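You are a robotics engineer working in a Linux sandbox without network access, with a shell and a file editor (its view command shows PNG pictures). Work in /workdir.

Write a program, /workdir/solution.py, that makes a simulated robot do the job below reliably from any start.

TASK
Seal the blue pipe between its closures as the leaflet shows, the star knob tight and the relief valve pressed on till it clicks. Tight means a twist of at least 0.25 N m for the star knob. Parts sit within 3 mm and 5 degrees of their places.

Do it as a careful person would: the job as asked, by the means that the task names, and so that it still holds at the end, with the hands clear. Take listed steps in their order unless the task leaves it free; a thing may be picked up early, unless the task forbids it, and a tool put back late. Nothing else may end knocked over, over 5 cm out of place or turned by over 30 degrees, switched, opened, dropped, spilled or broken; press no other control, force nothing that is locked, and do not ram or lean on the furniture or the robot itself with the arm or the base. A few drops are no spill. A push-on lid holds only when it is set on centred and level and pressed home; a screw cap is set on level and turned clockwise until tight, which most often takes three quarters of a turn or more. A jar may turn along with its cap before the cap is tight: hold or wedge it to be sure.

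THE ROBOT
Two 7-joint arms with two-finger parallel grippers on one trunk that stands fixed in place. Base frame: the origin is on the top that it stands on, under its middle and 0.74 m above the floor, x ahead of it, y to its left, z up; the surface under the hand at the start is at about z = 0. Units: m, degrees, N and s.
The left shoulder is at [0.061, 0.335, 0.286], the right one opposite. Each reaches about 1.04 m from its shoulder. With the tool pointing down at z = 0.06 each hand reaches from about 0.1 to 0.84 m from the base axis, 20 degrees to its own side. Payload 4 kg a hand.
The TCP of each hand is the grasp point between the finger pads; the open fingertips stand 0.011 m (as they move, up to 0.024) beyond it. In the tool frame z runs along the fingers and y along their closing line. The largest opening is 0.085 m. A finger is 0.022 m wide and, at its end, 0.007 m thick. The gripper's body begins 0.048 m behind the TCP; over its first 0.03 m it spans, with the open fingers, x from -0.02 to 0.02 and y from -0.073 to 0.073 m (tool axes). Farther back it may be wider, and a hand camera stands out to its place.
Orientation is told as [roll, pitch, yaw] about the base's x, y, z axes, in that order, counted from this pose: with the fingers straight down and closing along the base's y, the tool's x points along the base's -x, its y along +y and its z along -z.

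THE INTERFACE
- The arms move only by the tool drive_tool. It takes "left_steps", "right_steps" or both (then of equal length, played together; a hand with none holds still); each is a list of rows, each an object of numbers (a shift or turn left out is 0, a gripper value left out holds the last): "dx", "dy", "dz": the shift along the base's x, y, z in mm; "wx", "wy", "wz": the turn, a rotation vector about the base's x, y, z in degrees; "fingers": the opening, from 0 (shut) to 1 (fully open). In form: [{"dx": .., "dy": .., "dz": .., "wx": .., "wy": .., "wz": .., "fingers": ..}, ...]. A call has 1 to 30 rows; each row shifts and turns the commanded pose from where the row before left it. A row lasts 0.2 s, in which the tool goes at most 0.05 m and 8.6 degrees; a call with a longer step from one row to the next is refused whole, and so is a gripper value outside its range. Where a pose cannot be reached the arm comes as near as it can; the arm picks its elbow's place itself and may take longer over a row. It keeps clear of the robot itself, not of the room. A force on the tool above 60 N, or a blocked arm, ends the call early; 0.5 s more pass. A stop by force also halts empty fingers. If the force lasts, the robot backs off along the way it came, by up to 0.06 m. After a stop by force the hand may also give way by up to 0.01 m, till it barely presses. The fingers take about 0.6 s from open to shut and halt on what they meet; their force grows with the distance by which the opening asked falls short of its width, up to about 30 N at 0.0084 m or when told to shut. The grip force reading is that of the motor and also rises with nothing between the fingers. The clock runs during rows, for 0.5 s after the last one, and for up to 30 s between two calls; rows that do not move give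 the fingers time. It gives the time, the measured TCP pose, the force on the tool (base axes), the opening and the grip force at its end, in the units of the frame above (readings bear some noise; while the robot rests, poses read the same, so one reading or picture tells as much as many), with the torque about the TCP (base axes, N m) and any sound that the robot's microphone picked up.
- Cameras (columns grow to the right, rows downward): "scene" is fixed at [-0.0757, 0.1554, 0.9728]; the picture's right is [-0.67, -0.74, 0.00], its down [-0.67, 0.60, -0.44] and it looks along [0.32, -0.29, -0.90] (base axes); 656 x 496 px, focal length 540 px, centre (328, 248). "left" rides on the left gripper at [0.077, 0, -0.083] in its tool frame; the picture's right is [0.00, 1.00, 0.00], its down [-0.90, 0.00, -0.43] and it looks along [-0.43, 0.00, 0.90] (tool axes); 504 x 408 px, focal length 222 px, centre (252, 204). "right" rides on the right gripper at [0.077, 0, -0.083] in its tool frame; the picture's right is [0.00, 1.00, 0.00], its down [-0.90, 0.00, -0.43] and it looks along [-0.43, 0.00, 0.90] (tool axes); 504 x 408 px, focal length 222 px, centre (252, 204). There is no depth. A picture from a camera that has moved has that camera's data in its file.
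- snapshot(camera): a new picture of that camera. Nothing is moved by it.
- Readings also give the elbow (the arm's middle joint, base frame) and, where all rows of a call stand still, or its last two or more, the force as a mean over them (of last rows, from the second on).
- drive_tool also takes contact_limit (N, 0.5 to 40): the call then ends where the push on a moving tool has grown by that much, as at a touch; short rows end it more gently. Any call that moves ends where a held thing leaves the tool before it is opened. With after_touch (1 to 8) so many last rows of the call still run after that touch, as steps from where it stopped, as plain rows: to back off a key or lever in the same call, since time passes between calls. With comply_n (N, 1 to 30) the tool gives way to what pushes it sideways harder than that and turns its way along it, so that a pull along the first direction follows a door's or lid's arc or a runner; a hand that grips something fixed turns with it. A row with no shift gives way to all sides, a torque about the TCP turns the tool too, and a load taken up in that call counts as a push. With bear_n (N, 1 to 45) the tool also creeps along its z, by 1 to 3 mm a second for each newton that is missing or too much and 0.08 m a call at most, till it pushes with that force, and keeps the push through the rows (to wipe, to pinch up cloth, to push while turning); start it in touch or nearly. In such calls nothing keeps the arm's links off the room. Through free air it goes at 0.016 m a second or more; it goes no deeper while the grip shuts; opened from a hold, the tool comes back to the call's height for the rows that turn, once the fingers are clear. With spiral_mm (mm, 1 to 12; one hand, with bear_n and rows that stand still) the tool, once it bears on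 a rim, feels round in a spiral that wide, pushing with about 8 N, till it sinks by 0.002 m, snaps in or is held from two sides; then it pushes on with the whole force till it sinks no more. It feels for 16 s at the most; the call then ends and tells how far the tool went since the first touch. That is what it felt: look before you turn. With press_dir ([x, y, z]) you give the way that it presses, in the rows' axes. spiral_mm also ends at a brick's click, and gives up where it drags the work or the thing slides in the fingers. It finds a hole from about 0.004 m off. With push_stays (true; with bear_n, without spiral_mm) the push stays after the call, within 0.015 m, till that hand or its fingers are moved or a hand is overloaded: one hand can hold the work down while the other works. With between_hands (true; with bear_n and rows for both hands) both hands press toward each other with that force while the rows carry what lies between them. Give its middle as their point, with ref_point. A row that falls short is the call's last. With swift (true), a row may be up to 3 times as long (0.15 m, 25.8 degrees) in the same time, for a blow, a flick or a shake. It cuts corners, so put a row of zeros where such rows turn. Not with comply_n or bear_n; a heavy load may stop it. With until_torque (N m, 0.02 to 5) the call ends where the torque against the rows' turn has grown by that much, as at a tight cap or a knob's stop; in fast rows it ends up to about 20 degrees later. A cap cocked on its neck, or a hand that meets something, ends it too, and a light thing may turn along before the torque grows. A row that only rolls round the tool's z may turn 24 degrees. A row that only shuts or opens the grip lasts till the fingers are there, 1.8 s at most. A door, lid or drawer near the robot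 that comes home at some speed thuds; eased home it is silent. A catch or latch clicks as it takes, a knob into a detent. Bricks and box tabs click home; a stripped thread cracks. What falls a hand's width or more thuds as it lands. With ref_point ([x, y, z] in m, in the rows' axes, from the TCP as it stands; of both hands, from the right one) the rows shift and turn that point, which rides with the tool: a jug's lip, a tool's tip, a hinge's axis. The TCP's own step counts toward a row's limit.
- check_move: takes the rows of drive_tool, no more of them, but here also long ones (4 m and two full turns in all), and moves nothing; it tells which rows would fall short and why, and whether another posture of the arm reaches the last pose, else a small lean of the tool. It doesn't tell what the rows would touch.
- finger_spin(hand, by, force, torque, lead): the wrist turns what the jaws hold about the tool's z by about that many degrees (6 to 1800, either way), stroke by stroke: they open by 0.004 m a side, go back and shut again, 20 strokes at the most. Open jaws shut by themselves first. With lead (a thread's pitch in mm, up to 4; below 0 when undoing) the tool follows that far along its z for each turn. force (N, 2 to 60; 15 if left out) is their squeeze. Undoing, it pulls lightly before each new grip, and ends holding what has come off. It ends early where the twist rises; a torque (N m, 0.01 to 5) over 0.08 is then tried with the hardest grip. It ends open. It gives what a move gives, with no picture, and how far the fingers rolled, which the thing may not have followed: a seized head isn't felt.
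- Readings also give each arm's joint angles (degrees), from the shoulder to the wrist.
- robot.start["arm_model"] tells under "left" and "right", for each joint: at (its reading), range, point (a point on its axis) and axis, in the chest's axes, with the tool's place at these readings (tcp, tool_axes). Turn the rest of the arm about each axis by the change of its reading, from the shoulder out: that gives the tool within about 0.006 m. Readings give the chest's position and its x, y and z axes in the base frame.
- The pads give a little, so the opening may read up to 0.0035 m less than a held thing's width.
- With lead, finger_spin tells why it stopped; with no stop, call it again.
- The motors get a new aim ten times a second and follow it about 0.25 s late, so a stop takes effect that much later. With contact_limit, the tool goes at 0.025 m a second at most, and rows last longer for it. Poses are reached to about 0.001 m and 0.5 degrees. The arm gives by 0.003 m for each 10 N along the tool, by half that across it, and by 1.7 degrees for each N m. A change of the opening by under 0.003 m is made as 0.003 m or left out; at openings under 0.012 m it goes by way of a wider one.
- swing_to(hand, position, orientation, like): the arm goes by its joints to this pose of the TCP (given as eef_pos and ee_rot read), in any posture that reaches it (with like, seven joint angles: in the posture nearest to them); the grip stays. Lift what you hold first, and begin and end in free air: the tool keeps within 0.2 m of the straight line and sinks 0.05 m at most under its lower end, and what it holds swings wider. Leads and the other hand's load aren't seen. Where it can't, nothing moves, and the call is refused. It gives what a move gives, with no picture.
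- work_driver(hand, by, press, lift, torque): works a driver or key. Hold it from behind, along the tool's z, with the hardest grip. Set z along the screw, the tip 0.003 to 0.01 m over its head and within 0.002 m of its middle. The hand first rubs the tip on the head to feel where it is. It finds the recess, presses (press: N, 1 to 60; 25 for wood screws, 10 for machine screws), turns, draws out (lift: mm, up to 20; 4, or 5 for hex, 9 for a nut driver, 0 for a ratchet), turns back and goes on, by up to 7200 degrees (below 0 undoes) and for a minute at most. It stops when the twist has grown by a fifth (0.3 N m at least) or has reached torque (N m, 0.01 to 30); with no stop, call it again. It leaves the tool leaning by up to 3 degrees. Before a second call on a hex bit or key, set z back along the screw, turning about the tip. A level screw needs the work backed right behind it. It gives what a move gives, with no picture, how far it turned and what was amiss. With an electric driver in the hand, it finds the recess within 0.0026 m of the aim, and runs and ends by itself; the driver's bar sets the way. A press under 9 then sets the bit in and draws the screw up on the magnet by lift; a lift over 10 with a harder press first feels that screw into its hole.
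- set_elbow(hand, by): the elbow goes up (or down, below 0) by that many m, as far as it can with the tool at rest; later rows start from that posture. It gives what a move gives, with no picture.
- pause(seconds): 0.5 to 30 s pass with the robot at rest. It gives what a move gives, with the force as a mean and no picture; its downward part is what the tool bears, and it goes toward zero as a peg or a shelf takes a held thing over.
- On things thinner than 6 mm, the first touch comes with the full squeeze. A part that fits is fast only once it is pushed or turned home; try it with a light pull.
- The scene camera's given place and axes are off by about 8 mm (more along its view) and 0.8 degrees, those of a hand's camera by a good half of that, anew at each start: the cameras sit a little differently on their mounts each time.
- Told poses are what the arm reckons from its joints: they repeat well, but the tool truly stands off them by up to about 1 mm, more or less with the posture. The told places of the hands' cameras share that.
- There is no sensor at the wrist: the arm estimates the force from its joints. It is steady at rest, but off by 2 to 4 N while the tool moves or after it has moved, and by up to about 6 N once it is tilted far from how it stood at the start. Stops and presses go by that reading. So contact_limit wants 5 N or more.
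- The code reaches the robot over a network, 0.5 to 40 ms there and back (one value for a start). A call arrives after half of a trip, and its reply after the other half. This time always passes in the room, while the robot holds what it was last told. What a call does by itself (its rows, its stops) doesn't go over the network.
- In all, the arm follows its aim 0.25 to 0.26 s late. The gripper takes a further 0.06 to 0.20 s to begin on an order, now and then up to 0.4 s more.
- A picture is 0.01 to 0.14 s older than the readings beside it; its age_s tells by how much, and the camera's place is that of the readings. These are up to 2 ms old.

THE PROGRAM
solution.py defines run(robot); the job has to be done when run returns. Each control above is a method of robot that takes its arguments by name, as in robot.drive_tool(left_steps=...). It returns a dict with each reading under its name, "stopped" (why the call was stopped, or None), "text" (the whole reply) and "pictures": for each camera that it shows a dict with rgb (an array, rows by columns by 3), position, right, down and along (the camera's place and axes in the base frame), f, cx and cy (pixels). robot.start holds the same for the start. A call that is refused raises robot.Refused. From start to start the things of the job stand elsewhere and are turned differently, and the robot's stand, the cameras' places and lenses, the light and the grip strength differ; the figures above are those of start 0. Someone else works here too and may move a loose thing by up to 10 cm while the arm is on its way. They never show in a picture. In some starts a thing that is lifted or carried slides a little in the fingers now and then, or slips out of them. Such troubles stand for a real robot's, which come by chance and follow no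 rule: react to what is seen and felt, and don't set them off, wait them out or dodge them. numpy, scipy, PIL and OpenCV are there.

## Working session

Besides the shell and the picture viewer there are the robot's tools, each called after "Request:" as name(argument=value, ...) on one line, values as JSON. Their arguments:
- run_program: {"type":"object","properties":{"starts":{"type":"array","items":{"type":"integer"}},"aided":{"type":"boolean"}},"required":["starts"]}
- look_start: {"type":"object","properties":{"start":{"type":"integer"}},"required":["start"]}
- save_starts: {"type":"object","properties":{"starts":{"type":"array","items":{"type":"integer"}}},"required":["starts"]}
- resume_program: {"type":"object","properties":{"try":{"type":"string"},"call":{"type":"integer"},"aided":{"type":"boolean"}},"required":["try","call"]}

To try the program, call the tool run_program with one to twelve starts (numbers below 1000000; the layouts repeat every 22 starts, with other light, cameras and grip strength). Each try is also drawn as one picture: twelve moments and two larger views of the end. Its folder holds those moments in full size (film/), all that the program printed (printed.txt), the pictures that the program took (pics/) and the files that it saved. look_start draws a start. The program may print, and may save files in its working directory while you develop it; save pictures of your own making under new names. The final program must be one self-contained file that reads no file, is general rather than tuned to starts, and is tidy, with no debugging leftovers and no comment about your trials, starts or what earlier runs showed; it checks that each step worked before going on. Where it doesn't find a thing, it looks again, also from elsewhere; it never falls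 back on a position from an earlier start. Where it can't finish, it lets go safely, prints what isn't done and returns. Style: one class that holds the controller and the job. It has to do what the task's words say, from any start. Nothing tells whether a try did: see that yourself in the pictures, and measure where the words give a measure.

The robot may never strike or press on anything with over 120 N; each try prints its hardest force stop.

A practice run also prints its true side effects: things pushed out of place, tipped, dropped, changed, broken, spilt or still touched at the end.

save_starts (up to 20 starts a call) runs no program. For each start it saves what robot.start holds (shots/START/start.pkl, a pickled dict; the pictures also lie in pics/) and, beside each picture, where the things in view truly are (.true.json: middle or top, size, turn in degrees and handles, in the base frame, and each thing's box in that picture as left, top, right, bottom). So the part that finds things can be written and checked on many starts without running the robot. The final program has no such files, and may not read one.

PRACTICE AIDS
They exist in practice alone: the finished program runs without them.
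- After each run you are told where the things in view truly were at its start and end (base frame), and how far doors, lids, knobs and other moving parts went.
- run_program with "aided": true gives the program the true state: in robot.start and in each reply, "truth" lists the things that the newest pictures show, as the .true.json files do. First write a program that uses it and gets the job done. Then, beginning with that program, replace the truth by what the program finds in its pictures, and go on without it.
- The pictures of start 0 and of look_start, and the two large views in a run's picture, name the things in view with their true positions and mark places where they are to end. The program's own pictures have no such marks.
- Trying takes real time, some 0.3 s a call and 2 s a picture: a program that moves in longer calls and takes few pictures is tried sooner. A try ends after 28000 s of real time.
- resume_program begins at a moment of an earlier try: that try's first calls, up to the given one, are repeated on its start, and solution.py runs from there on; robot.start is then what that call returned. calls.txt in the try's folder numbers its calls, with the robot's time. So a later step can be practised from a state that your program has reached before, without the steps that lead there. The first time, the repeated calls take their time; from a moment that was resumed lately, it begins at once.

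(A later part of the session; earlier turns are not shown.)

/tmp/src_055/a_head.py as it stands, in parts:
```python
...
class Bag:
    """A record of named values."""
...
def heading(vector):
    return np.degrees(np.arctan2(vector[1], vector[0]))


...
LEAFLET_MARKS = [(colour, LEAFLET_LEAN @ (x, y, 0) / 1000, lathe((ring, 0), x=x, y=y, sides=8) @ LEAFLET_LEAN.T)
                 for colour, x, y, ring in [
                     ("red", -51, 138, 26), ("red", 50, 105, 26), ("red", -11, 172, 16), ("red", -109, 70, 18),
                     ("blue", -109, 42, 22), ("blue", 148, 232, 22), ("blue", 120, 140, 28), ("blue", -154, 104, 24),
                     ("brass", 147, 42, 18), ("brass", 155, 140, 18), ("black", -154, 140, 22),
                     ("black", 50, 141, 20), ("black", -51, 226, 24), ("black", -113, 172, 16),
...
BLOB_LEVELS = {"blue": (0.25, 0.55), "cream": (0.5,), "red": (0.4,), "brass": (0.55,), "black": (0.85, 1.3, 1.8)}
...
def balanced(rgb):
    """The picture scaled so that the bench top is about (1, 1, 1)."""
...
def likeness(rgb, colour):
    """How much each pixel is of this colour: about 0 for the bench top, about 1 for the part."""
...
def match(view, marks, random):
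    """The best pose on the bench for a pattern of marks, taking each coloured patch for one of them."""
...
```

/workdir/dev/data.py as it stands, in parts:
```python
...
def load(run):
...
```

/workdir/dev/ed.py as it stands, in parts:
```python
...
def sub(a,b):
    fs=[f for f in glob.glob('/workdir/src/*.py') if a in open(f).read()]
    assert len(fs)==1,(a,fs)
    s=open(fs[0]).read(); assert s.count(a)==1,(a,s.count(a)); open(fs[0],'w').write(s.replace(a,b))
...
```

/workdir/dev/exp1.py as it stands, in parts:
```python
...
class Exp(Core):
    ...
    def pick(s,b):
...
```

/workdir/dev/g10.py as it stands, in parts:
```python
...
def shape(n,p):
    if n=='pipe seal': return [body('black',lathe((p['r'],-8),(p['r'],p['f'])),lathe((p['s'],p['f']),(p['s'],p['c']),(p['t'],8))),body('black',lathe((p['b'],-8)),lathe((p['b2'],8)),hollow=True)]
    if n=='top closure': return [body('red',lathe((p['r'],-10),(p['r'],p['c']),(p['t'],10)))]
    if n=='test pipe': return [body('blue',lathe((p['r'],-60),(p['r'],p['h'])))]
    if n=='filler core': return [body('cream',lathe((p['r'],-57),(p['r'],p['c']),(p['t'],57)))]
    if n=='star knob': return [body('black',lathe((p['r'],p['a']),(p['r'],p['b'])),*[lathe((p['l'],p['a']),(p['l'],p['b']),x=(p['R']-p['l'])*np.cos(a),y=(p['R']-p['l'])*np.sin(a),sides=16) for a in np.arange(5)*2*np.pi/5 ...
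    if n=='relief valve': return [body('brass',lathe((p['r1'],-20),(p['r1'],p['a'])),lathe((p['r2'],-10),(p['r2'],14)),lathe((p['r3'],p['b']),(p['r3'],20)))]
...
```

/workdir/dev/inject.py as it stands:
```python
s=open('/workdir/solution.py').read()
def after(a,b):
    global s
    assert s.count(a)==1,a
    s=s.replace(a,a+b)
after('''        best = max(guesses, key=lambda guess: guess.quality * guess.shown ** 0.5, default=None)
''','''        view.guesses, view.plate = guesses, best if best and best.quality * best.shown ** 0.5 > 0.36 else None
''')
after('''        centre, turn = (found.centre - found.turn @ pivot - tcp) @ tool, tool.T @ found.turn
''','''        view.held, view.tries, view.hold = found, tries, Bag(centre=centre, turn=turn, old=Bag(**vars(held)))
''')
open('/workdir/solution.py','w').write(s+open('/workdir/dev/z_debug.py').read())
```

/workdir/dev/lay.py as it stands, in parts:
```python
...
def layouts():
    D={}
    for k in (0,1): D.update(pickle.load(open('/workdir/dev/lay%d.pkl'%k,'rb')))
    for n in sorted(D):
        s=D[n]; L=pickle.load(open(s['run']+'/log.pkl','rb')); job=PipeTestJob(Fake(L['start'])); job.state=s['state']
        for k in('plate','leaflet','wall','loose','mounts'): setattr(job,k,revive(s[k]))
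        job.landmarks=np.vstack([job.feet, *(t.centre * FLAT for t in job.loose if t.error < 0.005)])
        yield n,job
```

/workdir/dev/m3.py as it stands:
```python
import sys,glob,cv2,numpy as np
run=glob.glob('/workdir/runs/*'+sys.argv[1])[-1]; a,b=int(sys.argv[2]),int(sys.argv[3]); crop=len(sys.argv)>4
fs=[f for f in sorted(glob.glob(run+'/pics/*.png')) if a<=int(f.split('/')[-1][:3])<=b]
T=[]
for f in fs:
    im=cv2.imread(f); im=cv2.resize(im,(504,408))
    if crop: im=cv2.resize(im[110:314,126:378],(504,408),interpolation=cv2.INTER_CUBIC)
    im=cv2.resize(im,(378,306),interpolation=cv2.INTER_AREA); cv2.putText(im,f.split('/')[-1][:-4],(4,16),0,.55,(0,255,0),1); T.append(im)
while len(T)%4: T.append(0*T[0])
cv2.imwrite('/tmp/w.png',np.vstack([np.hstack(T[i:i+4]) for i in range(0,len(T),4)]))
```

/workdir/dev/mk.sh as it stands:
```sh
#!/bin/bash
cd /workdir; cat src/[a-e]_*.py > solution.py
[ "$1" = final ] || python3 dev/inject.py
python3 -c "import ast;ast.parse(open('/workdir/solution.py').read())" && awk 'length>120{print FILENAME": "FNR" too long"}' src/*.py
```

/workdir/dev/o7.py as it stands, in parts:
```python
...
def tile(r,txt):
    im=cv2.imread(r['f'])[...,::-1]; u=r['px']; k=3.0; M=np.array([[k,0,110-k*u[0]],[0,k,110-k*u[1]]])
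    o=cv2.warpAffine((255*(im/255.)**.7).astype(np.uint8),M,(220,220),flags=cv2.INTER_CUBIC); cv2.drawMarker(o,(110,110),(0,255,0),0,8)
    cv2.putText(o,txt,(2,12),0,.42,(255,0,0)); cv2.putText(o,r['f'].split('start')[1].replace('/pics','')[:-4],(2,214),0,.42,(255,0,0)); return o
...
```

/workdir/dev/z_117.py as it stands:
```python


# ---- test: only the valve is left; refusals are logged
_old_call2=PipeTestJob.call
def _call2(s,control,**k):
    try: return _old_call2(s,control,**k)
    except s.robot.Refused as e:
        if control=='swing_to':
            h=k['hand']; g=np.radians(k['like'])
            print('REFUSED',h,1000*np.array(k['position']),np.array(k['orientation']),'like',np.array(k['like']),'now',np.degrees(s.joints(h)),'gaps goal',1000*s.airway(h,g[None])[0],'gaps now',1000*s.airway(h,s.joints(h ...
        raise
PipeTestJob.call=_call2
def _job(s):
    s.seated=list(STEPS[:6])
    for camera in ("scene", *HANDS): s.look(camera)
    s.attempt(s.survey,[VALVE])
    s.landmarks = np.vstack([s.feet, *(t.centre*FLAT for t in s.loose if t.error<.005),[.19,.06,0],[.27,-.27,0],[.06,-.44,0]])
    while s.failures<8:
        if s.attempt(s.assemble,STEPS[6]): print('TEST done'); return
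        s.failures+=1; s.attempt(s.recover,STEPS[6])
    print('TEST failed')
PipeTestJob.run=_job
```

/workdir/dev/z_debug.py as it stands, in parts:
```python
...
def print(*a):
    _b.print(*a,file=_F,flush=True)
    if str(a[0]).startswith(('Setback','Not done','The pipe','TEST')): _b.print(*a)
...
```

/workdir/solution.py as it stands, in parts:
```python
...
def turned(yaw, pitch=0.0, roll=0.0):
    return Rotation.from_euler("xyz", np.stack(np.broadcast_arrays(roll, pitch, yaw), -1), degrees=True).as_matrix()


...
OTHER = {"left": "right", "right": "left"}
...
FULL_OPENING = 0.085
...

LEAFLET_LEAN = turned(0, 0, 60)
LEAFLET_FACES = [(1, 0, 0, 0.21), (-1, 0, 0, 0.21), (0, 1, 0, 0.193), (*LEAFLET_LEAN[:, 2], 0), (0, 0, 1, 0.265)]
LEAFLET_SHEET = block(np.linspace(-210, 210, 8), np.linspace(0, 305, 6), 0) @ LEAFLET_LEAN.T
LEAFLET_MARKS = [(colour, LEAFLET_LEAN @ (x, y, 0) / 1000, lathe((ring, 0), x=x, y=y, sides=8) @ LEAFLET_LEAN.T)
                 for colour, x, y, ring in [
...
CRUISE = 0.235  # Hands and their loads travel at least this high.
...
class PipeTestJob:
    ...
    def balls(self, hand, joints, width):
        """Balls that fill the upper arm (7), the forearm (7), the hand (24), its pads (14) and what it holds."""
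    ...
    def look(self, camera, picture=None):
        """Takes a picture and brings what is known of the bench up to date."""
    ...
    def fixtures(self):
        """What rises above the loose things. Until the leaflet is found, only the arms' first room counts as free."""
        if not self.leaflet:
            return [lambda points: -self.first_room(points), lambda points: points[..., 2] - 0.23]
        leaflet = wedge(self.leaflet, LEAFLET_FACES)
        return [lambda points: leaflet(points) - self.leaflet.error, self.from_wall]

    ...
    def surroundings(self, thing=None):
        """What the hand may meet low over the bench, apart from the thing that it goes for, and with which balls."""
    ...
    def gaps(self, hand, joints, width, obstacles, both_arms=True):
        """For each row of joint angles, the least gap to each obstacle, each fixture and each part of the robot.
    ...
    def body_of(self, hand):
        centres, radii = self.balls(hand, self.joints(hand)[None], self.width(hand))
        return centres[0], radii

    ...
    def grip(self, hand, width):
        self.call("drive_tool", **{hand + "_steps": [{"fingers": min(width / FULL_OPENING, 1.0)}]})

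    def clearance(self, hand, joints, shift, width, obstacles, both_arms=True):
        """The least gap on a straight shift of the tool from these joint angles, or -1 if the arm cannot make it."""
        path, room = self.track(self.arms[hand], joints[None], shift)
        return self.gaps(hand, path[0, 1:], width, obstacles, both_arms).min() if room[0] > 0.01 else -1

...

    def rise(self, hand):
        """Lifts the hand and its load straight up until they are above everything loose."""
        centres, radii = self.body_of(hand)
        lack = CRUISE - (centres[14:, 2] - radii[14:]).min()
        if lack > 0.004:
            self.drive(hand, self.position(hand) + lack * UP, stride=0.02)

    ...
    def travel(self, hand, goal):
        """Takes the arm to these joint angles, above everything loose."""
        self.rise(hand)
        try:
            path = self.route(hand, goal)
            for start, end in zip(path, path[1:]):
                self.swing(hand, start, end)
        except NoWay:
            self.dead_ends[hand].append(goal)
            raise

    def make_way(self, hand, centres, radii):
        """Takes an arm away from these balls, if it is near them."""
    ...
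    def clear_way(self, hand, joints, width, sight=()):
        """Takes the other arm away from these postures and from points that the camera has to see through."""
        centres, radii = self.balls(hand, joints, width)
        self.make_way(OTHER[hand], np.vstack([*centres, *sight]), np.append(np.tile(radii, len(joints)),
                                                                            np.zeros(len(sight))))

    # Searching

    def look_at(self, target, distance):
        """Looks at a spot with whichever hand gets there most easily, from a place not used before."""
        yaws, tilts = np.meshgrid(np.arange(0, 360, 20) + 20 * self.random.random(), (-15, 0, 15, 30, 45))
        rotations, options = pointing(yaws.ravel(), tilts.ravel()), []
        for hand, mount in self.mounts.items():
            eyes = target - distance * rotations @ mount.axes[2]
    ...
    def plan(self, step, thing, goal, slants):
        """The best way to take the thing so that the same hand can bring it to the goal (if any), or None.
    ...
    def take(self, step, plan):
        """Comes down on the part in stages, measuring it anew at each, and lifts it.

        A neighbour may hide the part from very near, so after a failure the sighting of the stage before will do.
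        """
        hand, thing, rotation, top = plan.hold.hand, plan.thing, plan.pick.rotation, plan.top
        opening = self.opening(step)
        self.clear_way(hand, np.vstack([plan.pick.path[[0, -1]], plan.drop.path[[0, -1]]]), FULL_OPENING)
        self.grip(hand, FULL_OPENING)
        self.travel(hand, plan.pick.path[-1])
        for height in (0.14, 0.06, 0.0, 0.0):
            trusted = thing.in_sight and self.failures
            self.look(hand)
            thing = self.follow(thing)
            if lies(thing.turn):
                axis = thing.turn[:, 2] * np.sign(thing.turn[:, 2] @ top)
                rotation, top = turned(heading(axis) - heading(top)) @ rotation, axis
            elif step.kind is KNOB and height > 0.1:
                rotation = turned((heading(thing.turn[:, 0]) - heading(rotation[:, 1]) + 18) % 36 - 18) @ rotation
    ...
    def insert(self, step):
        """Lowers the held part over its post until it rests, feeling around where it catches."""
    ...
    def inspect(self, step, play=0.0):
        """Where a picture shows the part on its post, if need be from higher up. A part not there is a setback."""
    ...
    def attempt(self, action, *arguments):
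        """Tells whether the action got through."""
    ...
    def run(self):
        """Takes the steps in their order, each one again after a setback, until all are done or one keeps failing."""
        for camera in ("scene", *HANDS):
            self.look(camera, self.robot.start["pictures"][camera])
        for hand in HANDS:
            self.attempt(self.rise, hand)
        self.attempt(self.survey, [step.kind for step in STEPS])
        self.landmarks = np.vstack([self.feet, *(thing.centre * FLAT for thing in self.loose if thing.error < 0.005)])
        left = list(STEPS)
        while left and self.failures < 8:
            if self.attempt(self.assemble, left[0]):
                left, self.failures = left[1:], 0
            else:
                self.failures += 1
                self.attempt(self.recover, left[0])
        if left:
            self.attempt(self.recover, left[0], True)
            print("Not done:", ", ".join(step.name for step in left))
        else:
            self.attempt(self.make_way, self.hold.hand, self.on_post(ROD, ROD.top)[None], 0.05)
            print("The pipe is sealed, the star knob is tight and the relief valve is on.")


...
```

```bash
cd /workdir; cat > dev/lf.py <<'EOF'
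import sys,glob,json,cv2,numpy as np
src=open('/workdir/src/a_head.py').read(); exec(src)
np.set_printoptions(precision=1,suppress=True,linewidth=200)
run=glob.glob('/workdir/runs/*'+sys.argv[1])[-1]
T={int(l.split()[0]):l.split()[1] for l in open(run+'/calls.txt') if l.split()[0].isdigit()}
for f in sorted(glob.glob(run+'/pics/*.png')):
    p=json.load(open(f[:-4]+'.json')); rgb=cv2.imread(f)[...,::-1].copy()
    v=Bag(origin=np.array(p['position']),focal=p['f'],rgb=balanced(rgb),doubt=.02,axes=np.array([p['right'],p['down'],p['along']]),middle=np.array([p['cx'],p['cy']])-.5)
    v.like={c:likeness(v.rgb,c) for c in BLOB_LEVELS}; v.cover=np.full(v.rgb.shape[:2],np.inf,np.float32)
    m=match(v,LEAFLET_MARKS,np.random.default_rng(0)); n=f.split('/')[-1]
    if m and m.score>4: print(n,T.get(int(n[:3])),'%.1f'%m.score,1000*m.centre[:2],'%.1f'%heading(m.turn[:,0]),'eye',1000*v.origin)
EOF
python3 dev/lf.py 055_start113; cat runs/055_start113/pics/006_left.json
```

```text
000_left.png None 12.3 [ 376.1 -186.3] -35.8 eye [380.2 -45.4 338.9]
000_scene.png None 12.4 [ 311.7 -221.3] -33.5 eye [-1244.5  -493.5  1588.9]
011_left.png 20.9 5.2 [ 379.3 -181.5] -29.5 eye [ 287.6 -303.8  400.9]
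030_left.png 57.2 7.7 [ 371.1 -181.9] -30.0 eye [233.4 -88.9 370.7]
058_left.png 97.2 4.2 [ 433.5 -379.4] 42.3 eye [ 305.3 -237.   195.1]
061_left.png 107.2 4.2 [ 436.7 -376.3] 44.1 eye [ 305.3 -237.   195.1]
101_right.png 181.2 4.6 [ 366.  -178.7] -33.9 eye [ 373.7 -353.6  419. ]
182_right.png 317.4 9.0 [ 370.4 -167.8] -30.5 eye [ 442.5 -549.7  329.5]
185_right.png 321.3 4.4 [ 284.5 -338.7] -84.2 eye [ 442.4 -552.2  233.5]
193_right.png 334.0 9.0 [ 374.  -167.3] -28.1 eye [ 442.6 -550.5  341.7]
198_right.png 340.5 4.3 [ 236.1 -186.8] -106.1 eye [ 367.7 -378.8  289.4]
218_scene.png 374.8 12.2 [ 304.7 -224.4] -28.3 eye [-1244.5  -493.5  1588.9]
236_scene.png 402.8 12.4 [ 304.9 -224.5] -28.3 eye [-1244.5  -493.5  1588.9]
255_scene.png 435.2 11.7 [ 304.  -224.4] -28.2 eye [-1244.5  -493.5  1588.9]
274_scene.png 457.6 12.0 [ 304.4 -224.9] -28.0 eye [-1244.5  -493.5  1588.9]
293_right.png 680.6 8.1 [ 373.5 -171.6] -29.0 eye [ 341.8 -392.2  343.6]
295_right.png 684.0 5.6 [ 375.  -173.8] -29.9 eye [ 341.3 -392.   303.2]
297_right.png 689.4 5.0 [ 373.7 -171.8] -30.3 eye [ 342.  -392.4  286. ]
304_right.png 697.9 7.8 [ 375.6 -183.4] -29.8 eye [ 440.6 -468.8  350.4]
318_right.png 718.2 4.5 [ 377.5 -181.3] -29.8 eye [ 439.2 -468.   359.3]
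320_right.png 724.6 8.2 [ 377.7 -181.9] -26.4 eye [ 294.8 -428.2  349.8]
322_right.png 731.0 6.2 [ 377.  -180.7] -29.0 eye [ 295.  -428.1  314.1]
325_right.png 732.4 4.5 [ 387.  -167.5] -33.3 eye [ 294.5 -428.3  293.9]
346_right.png 769.0 4.6 [ 356.9 -434.4] 104.2 eye [ 557.2 -421.2  112.1]
356_scene.png 777.5 12.0 [ 305.3 -224.6] -28.1 eye [-1244.5  -493.5  1588.9]
358_right.png 780.4 5.1 [ 361.9 -169.3] -29.6 eye [ 633.7 -432.7  402.1]
359_scene.png 785.0 12.0 [ 305.  -224.6] -28.1 eye [-1244.5  -493.5  1588.9]
367_right.png 801.2 4.1 [ 629.3 -327.3] 139.0 eye [ 518.1 -430.6  249.2]
380_right.png 810.8 7.8 [ 374.6 -178.6] -29.4 eye [ 454.2 -418.4  354.2]
401_left.png None 4.4 [ 517.6 -279.8] 54.8 eye [ 406.4 -333.7  375.3]
{"position": [0.0344, -0.1789, 0.4608], "right": [-0.1448, 0.9894, 0.0008], "down": [0.9864, 0.1444, -0.0783], "along": [-0.0775, -0.0105, -0.997], "f": 222.3, "cx": 252.0, "cy": 204.0, "age_s": 0.034}
```

```bash
cd /workdir; sed -n 1,32p runs/055_start113/calls.txt; python3 - <<'EOF'
import cv2,numpy as np,glob
fs=sorted(glob.glob('/workdir/runs/055_start113/film/*.png'))[:6]
T=[]
for f in fs:
    im=cv2.imread(f); h,w=im.shape[:2]; c=im[int(.25*h):int(.75*h),int(.2*w):int(.6*w)]
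    c=cv2.resize(c,(500,470),interpolation=cv2.INTER_CUBIC); c=(255*(c/255.)**.7).astype(np.uint8)
    for x in range(0,500,50): cv2.line(c,(x,0),(x,470),(0,255,0),1) if x in (100,) else None
    cv2.putText(c,f.split('/')[-1],(4,16),0,.55,(0,255,0),1); T.append(c)
cv2.imwrite('/tmp/w2.png',np.vstack([np.hstack(T[:3]),np.hstack(T[3:])]))
EOF
python3 dev/m3.py 055_start113 0 37
```

```text
1 7.2 s swing_to
2 8.2 s swing_to
3 9.4 s swing_to
4 12.0 s swing_to
5 12.0 s snapshot
6 14.2 s swing_to
7 15.9 s swing_to
8 16.8 s swing_to
9 16.9 s snapshot
10 20.2 s swing_to
11 20.9 s drive_tool
12 25.5 s swing_to
13 30.1 s swing_to
14 30.1 s snapshot
15 31.8 s drive_tool
16 31.9 s snapshot
17 33.6 s drive_tool
18 34.7 s drive_tool
19 34.7 s snapshot
20 38.4 s drive_tool
21 38.4 s snapshot
22 45.6 s swing_to
23 45.6 s snapshot
24 48.5 s swing_to
25 49.6 s drive_tool
26 53.7 s swing_to
27 53.7 s snapshot
28 55.4 s drive_tool
29 55.4 s snapshot
30 57.2 s drive_tool
31 58.3 s drive_tool
32 58.3 s snapshot
```

View /tmp/w2.png

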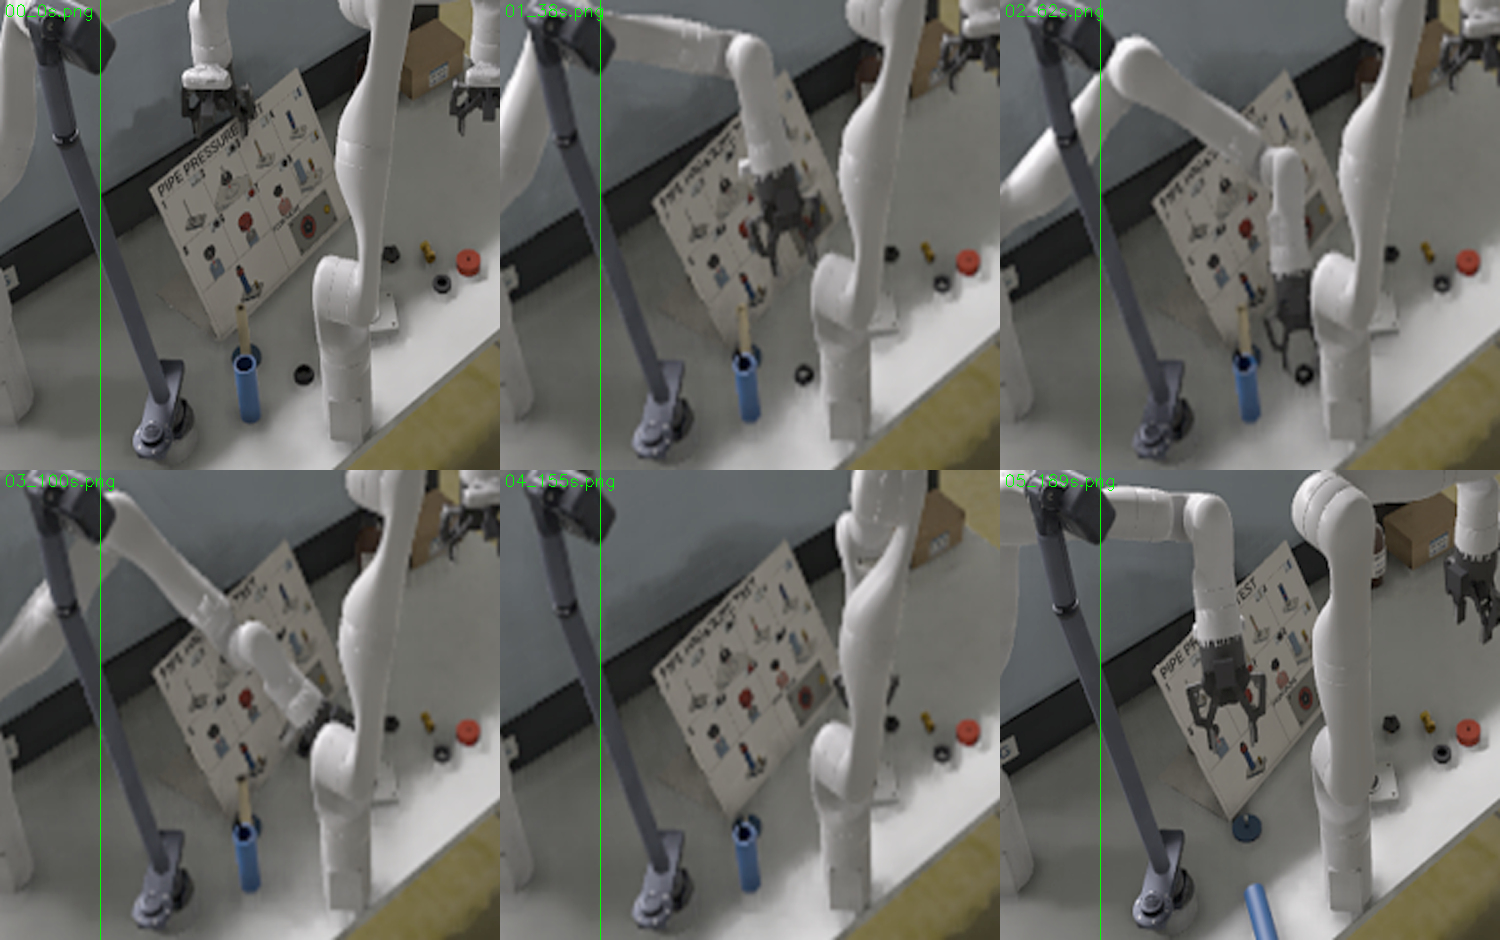

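View /tmp/w.png

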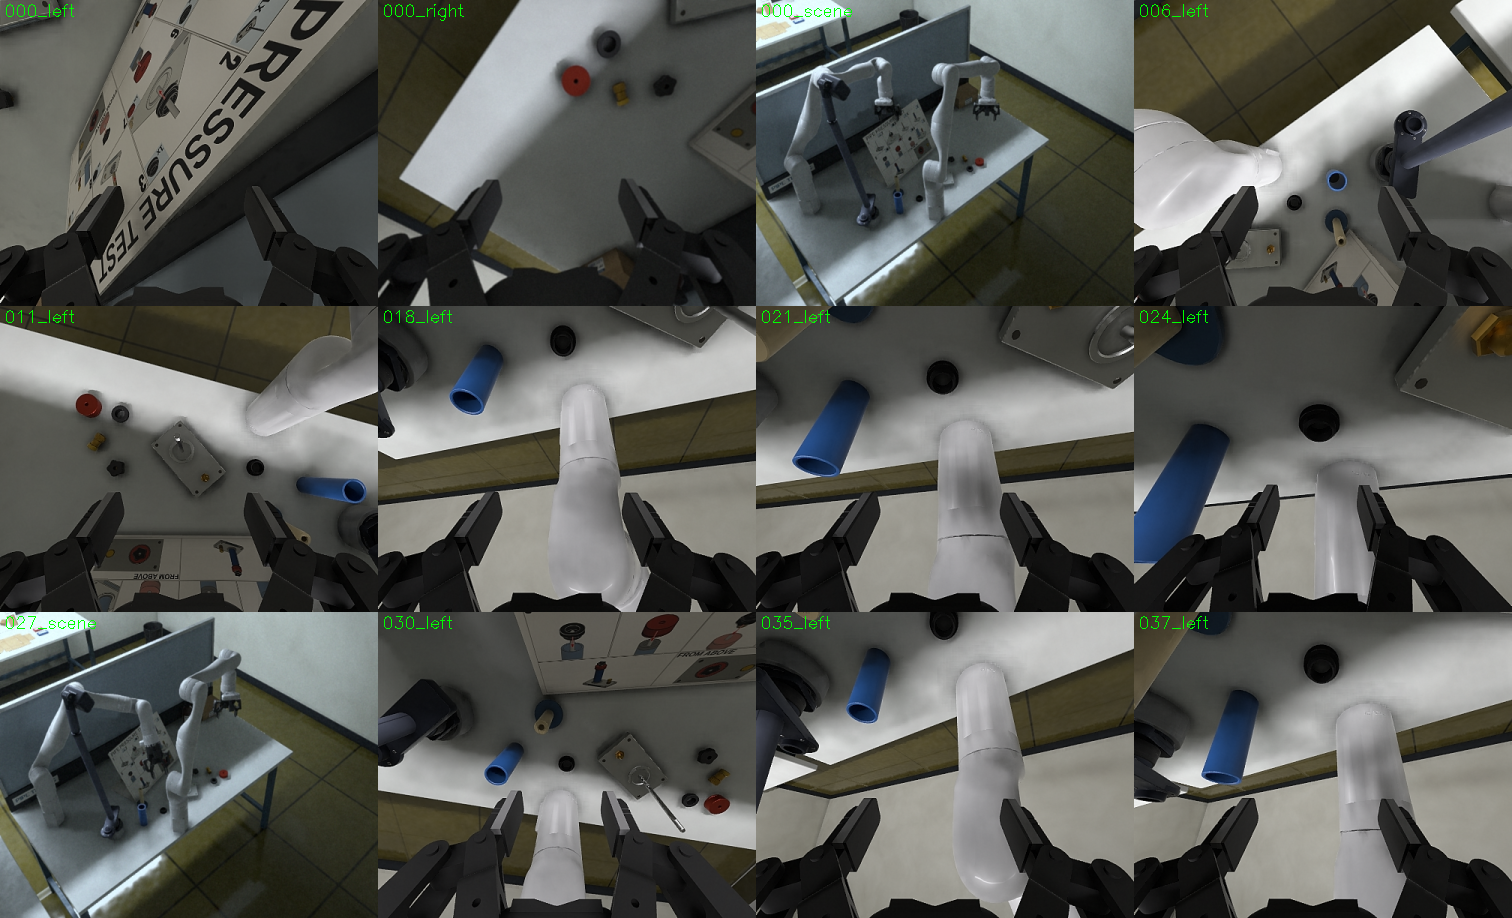

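```bash
cd /workdir; cat dev/ed.py; python3 - <<'EOF'
import sys
sys.path.insert(0,'/workdir/dev'); from ed import *
sub('''LEAFLET_LEAN = turned(0, 0, 60)
LEAFLET_FACES = [(1, 0, 0, 0.21), (-1, 0, 0, 0.21), (0, 1, 0, 0.193), (*LEAFLET_LEAN[:, 2], 0), (0, 0, 1, 0.265)]
''','''LEAFLET_LEAN = turned(0, 0, 60)
LEAFLET_TOP = 0.265
LEAFLET_FACES = [(1, 0, 0, 0.21), (-1, 0, 0, 0.21), (0, 1, 0, 0.193), (*LEAFLET_LEAN[:, 2], 0), (0, 0, 1, LEAFLET_TOP)]
''')
sub('''lambda points: points[..., 2] - 0.23]''','''lambda points: points[..., 2] - LEAFLET_TOP]''')
sub('''    def rise(self, hand):
        """Lifts the hand and its load straight up until they are above everything loose."""
        centres, radii = self.body_of(hand)
        lack = CRUISE - (centres[14:, 2] - radii[14:]).min()
''','''    def rise(self, hand, height=CRUISE):
        """Lifts the hand and its load straight up until they are above everything loose, or above this height."""
        centres, radii = self.body_of(hand)
        lack = height - (centres[14:, 2] - radii[14:]).min()
''')
sub('''            self.attempt(self.rise, hand)
''','''            self.attempt(self.rise, hand, LEAFLET_TOP + 0.03)
''')
sub('''    def clearance(self, hand, joints, shift''','''    def open_up(self, hand, width, obstacles, ahead=()):
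        """Opens the hand fully, or just to this width if it lacks the room here or in the postures ahead."""
        joints = np.vstack([self.joints(hand), *ahead])
        wide, narrow = (self.gaps(hand, joints, opening, obstacles, False) for opening in (FULL_OPENING, width))
        self.grip(hand, FULL_OPENING if np.all(wide > np.minimum(narrow - 0.001, 0.015)) else width)

    def clearance(self, hand, joints, shift''')
sub('''        self.grip(hand, FULL_OPENING)
        self.travel(hand, plan.pick.path[-1])
''','''        self.open_up(hand, opening, self.surroundings(thing), plan.pick.path[-5:])
        self.travel(hand, plan.pick.path[-1])
''')
sub('''        self.grip(hand, FULL_OPENING)
        self.inspect(step)
''','''        self.open_up(hand, step.width + 0.012, self.surroundings())
        self.inspect(step)
''')
sub('''        self.rise(hand)
        self.grip(hand, FULL_OPENING)
        self.look(hand)
''','''        self.rise(hand)
        self.open_up(hand, 0.02, [])
        self.look(hand)
''')
sub('''        """Takes the other arm away from these postures and from points that the camera has to see through."""
        centres, radii = self.balls(hand, joints, width)
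        self.make_way(OTHER[hand], np.vstack([*centres, *sight]), np.append(np.tile(radii, len(joints)),
                                                                            np.zeros(len(sight))))
''','''        """Takes the other arm away from these postures and from points that the camera has to see through.

        If this hand shuts the other arm in, it backs away first.
        """
        centres, radii = self.balls(hand, joints, width)
        needed = np.vstack([*centres, *sight]), np.append(np.tile(radii, len(joints)), np.zeros(len(sight)))
        try:
            self.make_way(OTHER[hand], *needed)
        except NoWay:
            self.make_way(hand, *self.body_of(OTHER[hand]))
            self.make_way(OTHER[hand], *needed)
''')
EOF
grep -n "FULL_OPENING\|0\.058" src/*.py; dev/mk.sh; cat dev/z_117.py >> solution.py
```

```text
import glob
def sub(a,b):
    fs=[f for f in glob.glob('/workdir/src/*.py') if a in open(f).read()]
    assert len(fs)==1,(a,fs)
    s=open(fs[0]).read(); assert s.count(a)==1,(a,s.count(a)); open(fs[0],'w').write(s.replace(a,b))
def between(a,b,new):
    fs=[f for f in glob.glob('/workdir/src/*.py') if a in open(f).read()]
    assert len(fs)==1,(a,fs)
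    s=open(fs[0]).read(); i=s.index(a); j=s.index(b,i); open(fs[0],'w').write(s[:i]+new+s[j:])
src/a_head.py:103:FULL_OPENING = 0.085
src/a_head.py:190:PIN = Bag(radius=0.005, length=0.058)  # A cylinder about the peg's middle that takes in its pin.
src/a_head.py:195:NIPPLE = Bag(x=0.058, radius=0.01, top=0.04)
src/c_see.py:10:        if self.width(hand) < FULL_OPENING - 0.001 or len(mount.pictures) > 7:
src/d_move.py:115:        self.call("drive_tool", **{hand + "_steps": [{"fingers": min(width / FULL_OPENING, 1.0)}]})
src/d_move.py:120:        wide, narrow = (self.gaps(hand, joints, opening, obstacles, False) for opening in (FULL_OPENING, width))
src/d_move.py:121:        self.grip(hand, FULL_OPENING if np.all(wide > np.minimum(narrow - 0.001, 0.015)) else width)
src/e_job.py:76:        self.clear_way(hand, np.vstack([plan.pick.path[[0, -1]], plan.drop.path[[0, -1]]]), FULL_OPENING)
src/e_job.py:165:        self.clear_way(hand, way.path[[0, -1]], FULL_OPENING)
src/e_job.py:438:        self.clear_way(hand, plan.path[[0, -1]], FULL_OPENING)
src/e_job.py:527:                self.clear_way(giver, np.linspace(self.joints(giver), giving[i], 4), FULL_OPENING)
src/e_job.py:617:                self.grip(hand, 0.058)
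```

Request:
resume_program(try="055_start117", call=263, aided=true)

```text
start 117: the program ran to its end; ended at 1312 s after 413 calls; force stops 0; side effects: none; picture: runs/059_start117/film.png
truly, at the start (base frame, m): bottom closure middle [0.157, -0.199, 0.094], turned -91.0 degrees; filler core middle [0.191, 0.059, 0.065], turned -129.0 degrees; test pipe middle [0.174, -0.045, 0.06], turned 45.0 degrees; pipe seal middle [0.008, -0.227, 0.008], turned -100.0 degrees; top closure middle [0.059, -0.438, 0.01], turned -87.0 degrees; star knob middle [0.269, -0.273, 0.012], turned -147.0 degrees; relief valve middle [0.198, -0.394, 0.011], turned -70.0 degrees; reagent bottle middle [0.54, -0.59, 0.078], turned -105.0 degrees; leaflet middle [0.464, -0.266, 0.133], turned -102.0 degrees; retain box middle [0.54, -0.77, 0.038], turned -93.0 degrees
truly, at the end (base frame, m): bottom closure middle [0.158, -0.199, 0.094], turned -91.0 degrees; pipe seal middle [0.158, -0.178, 0.028], turned 103.0 degrees; test pipe middle [0.158, -0.177, 0.088], turned 30.0 degrees; top closure middle [0.158, -0.177, 0.162], turned 18.0 degrees; star knob middle [0.158, -0.177, 0.183], turned 175.0 degrees; relief valve middle [0.156, -0.257, 0.048], turned 163.0 degrees; leaflet middle [0.464, -0.266, 0.133], turned -102.0 degrees; core peg middle [0.191, 0.059, 0.016], turned -129.0 degrees
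Setback: it found no way there; nothing moved
Setback: the relief valve is not on its post
Setback: no hand can take the relief valve to its place
Setback: no hand can take the relief valve to its place
Setback: no hand can take the relief valve to its place
Setback: no hand can take the relief valve to its place
TEST done
```

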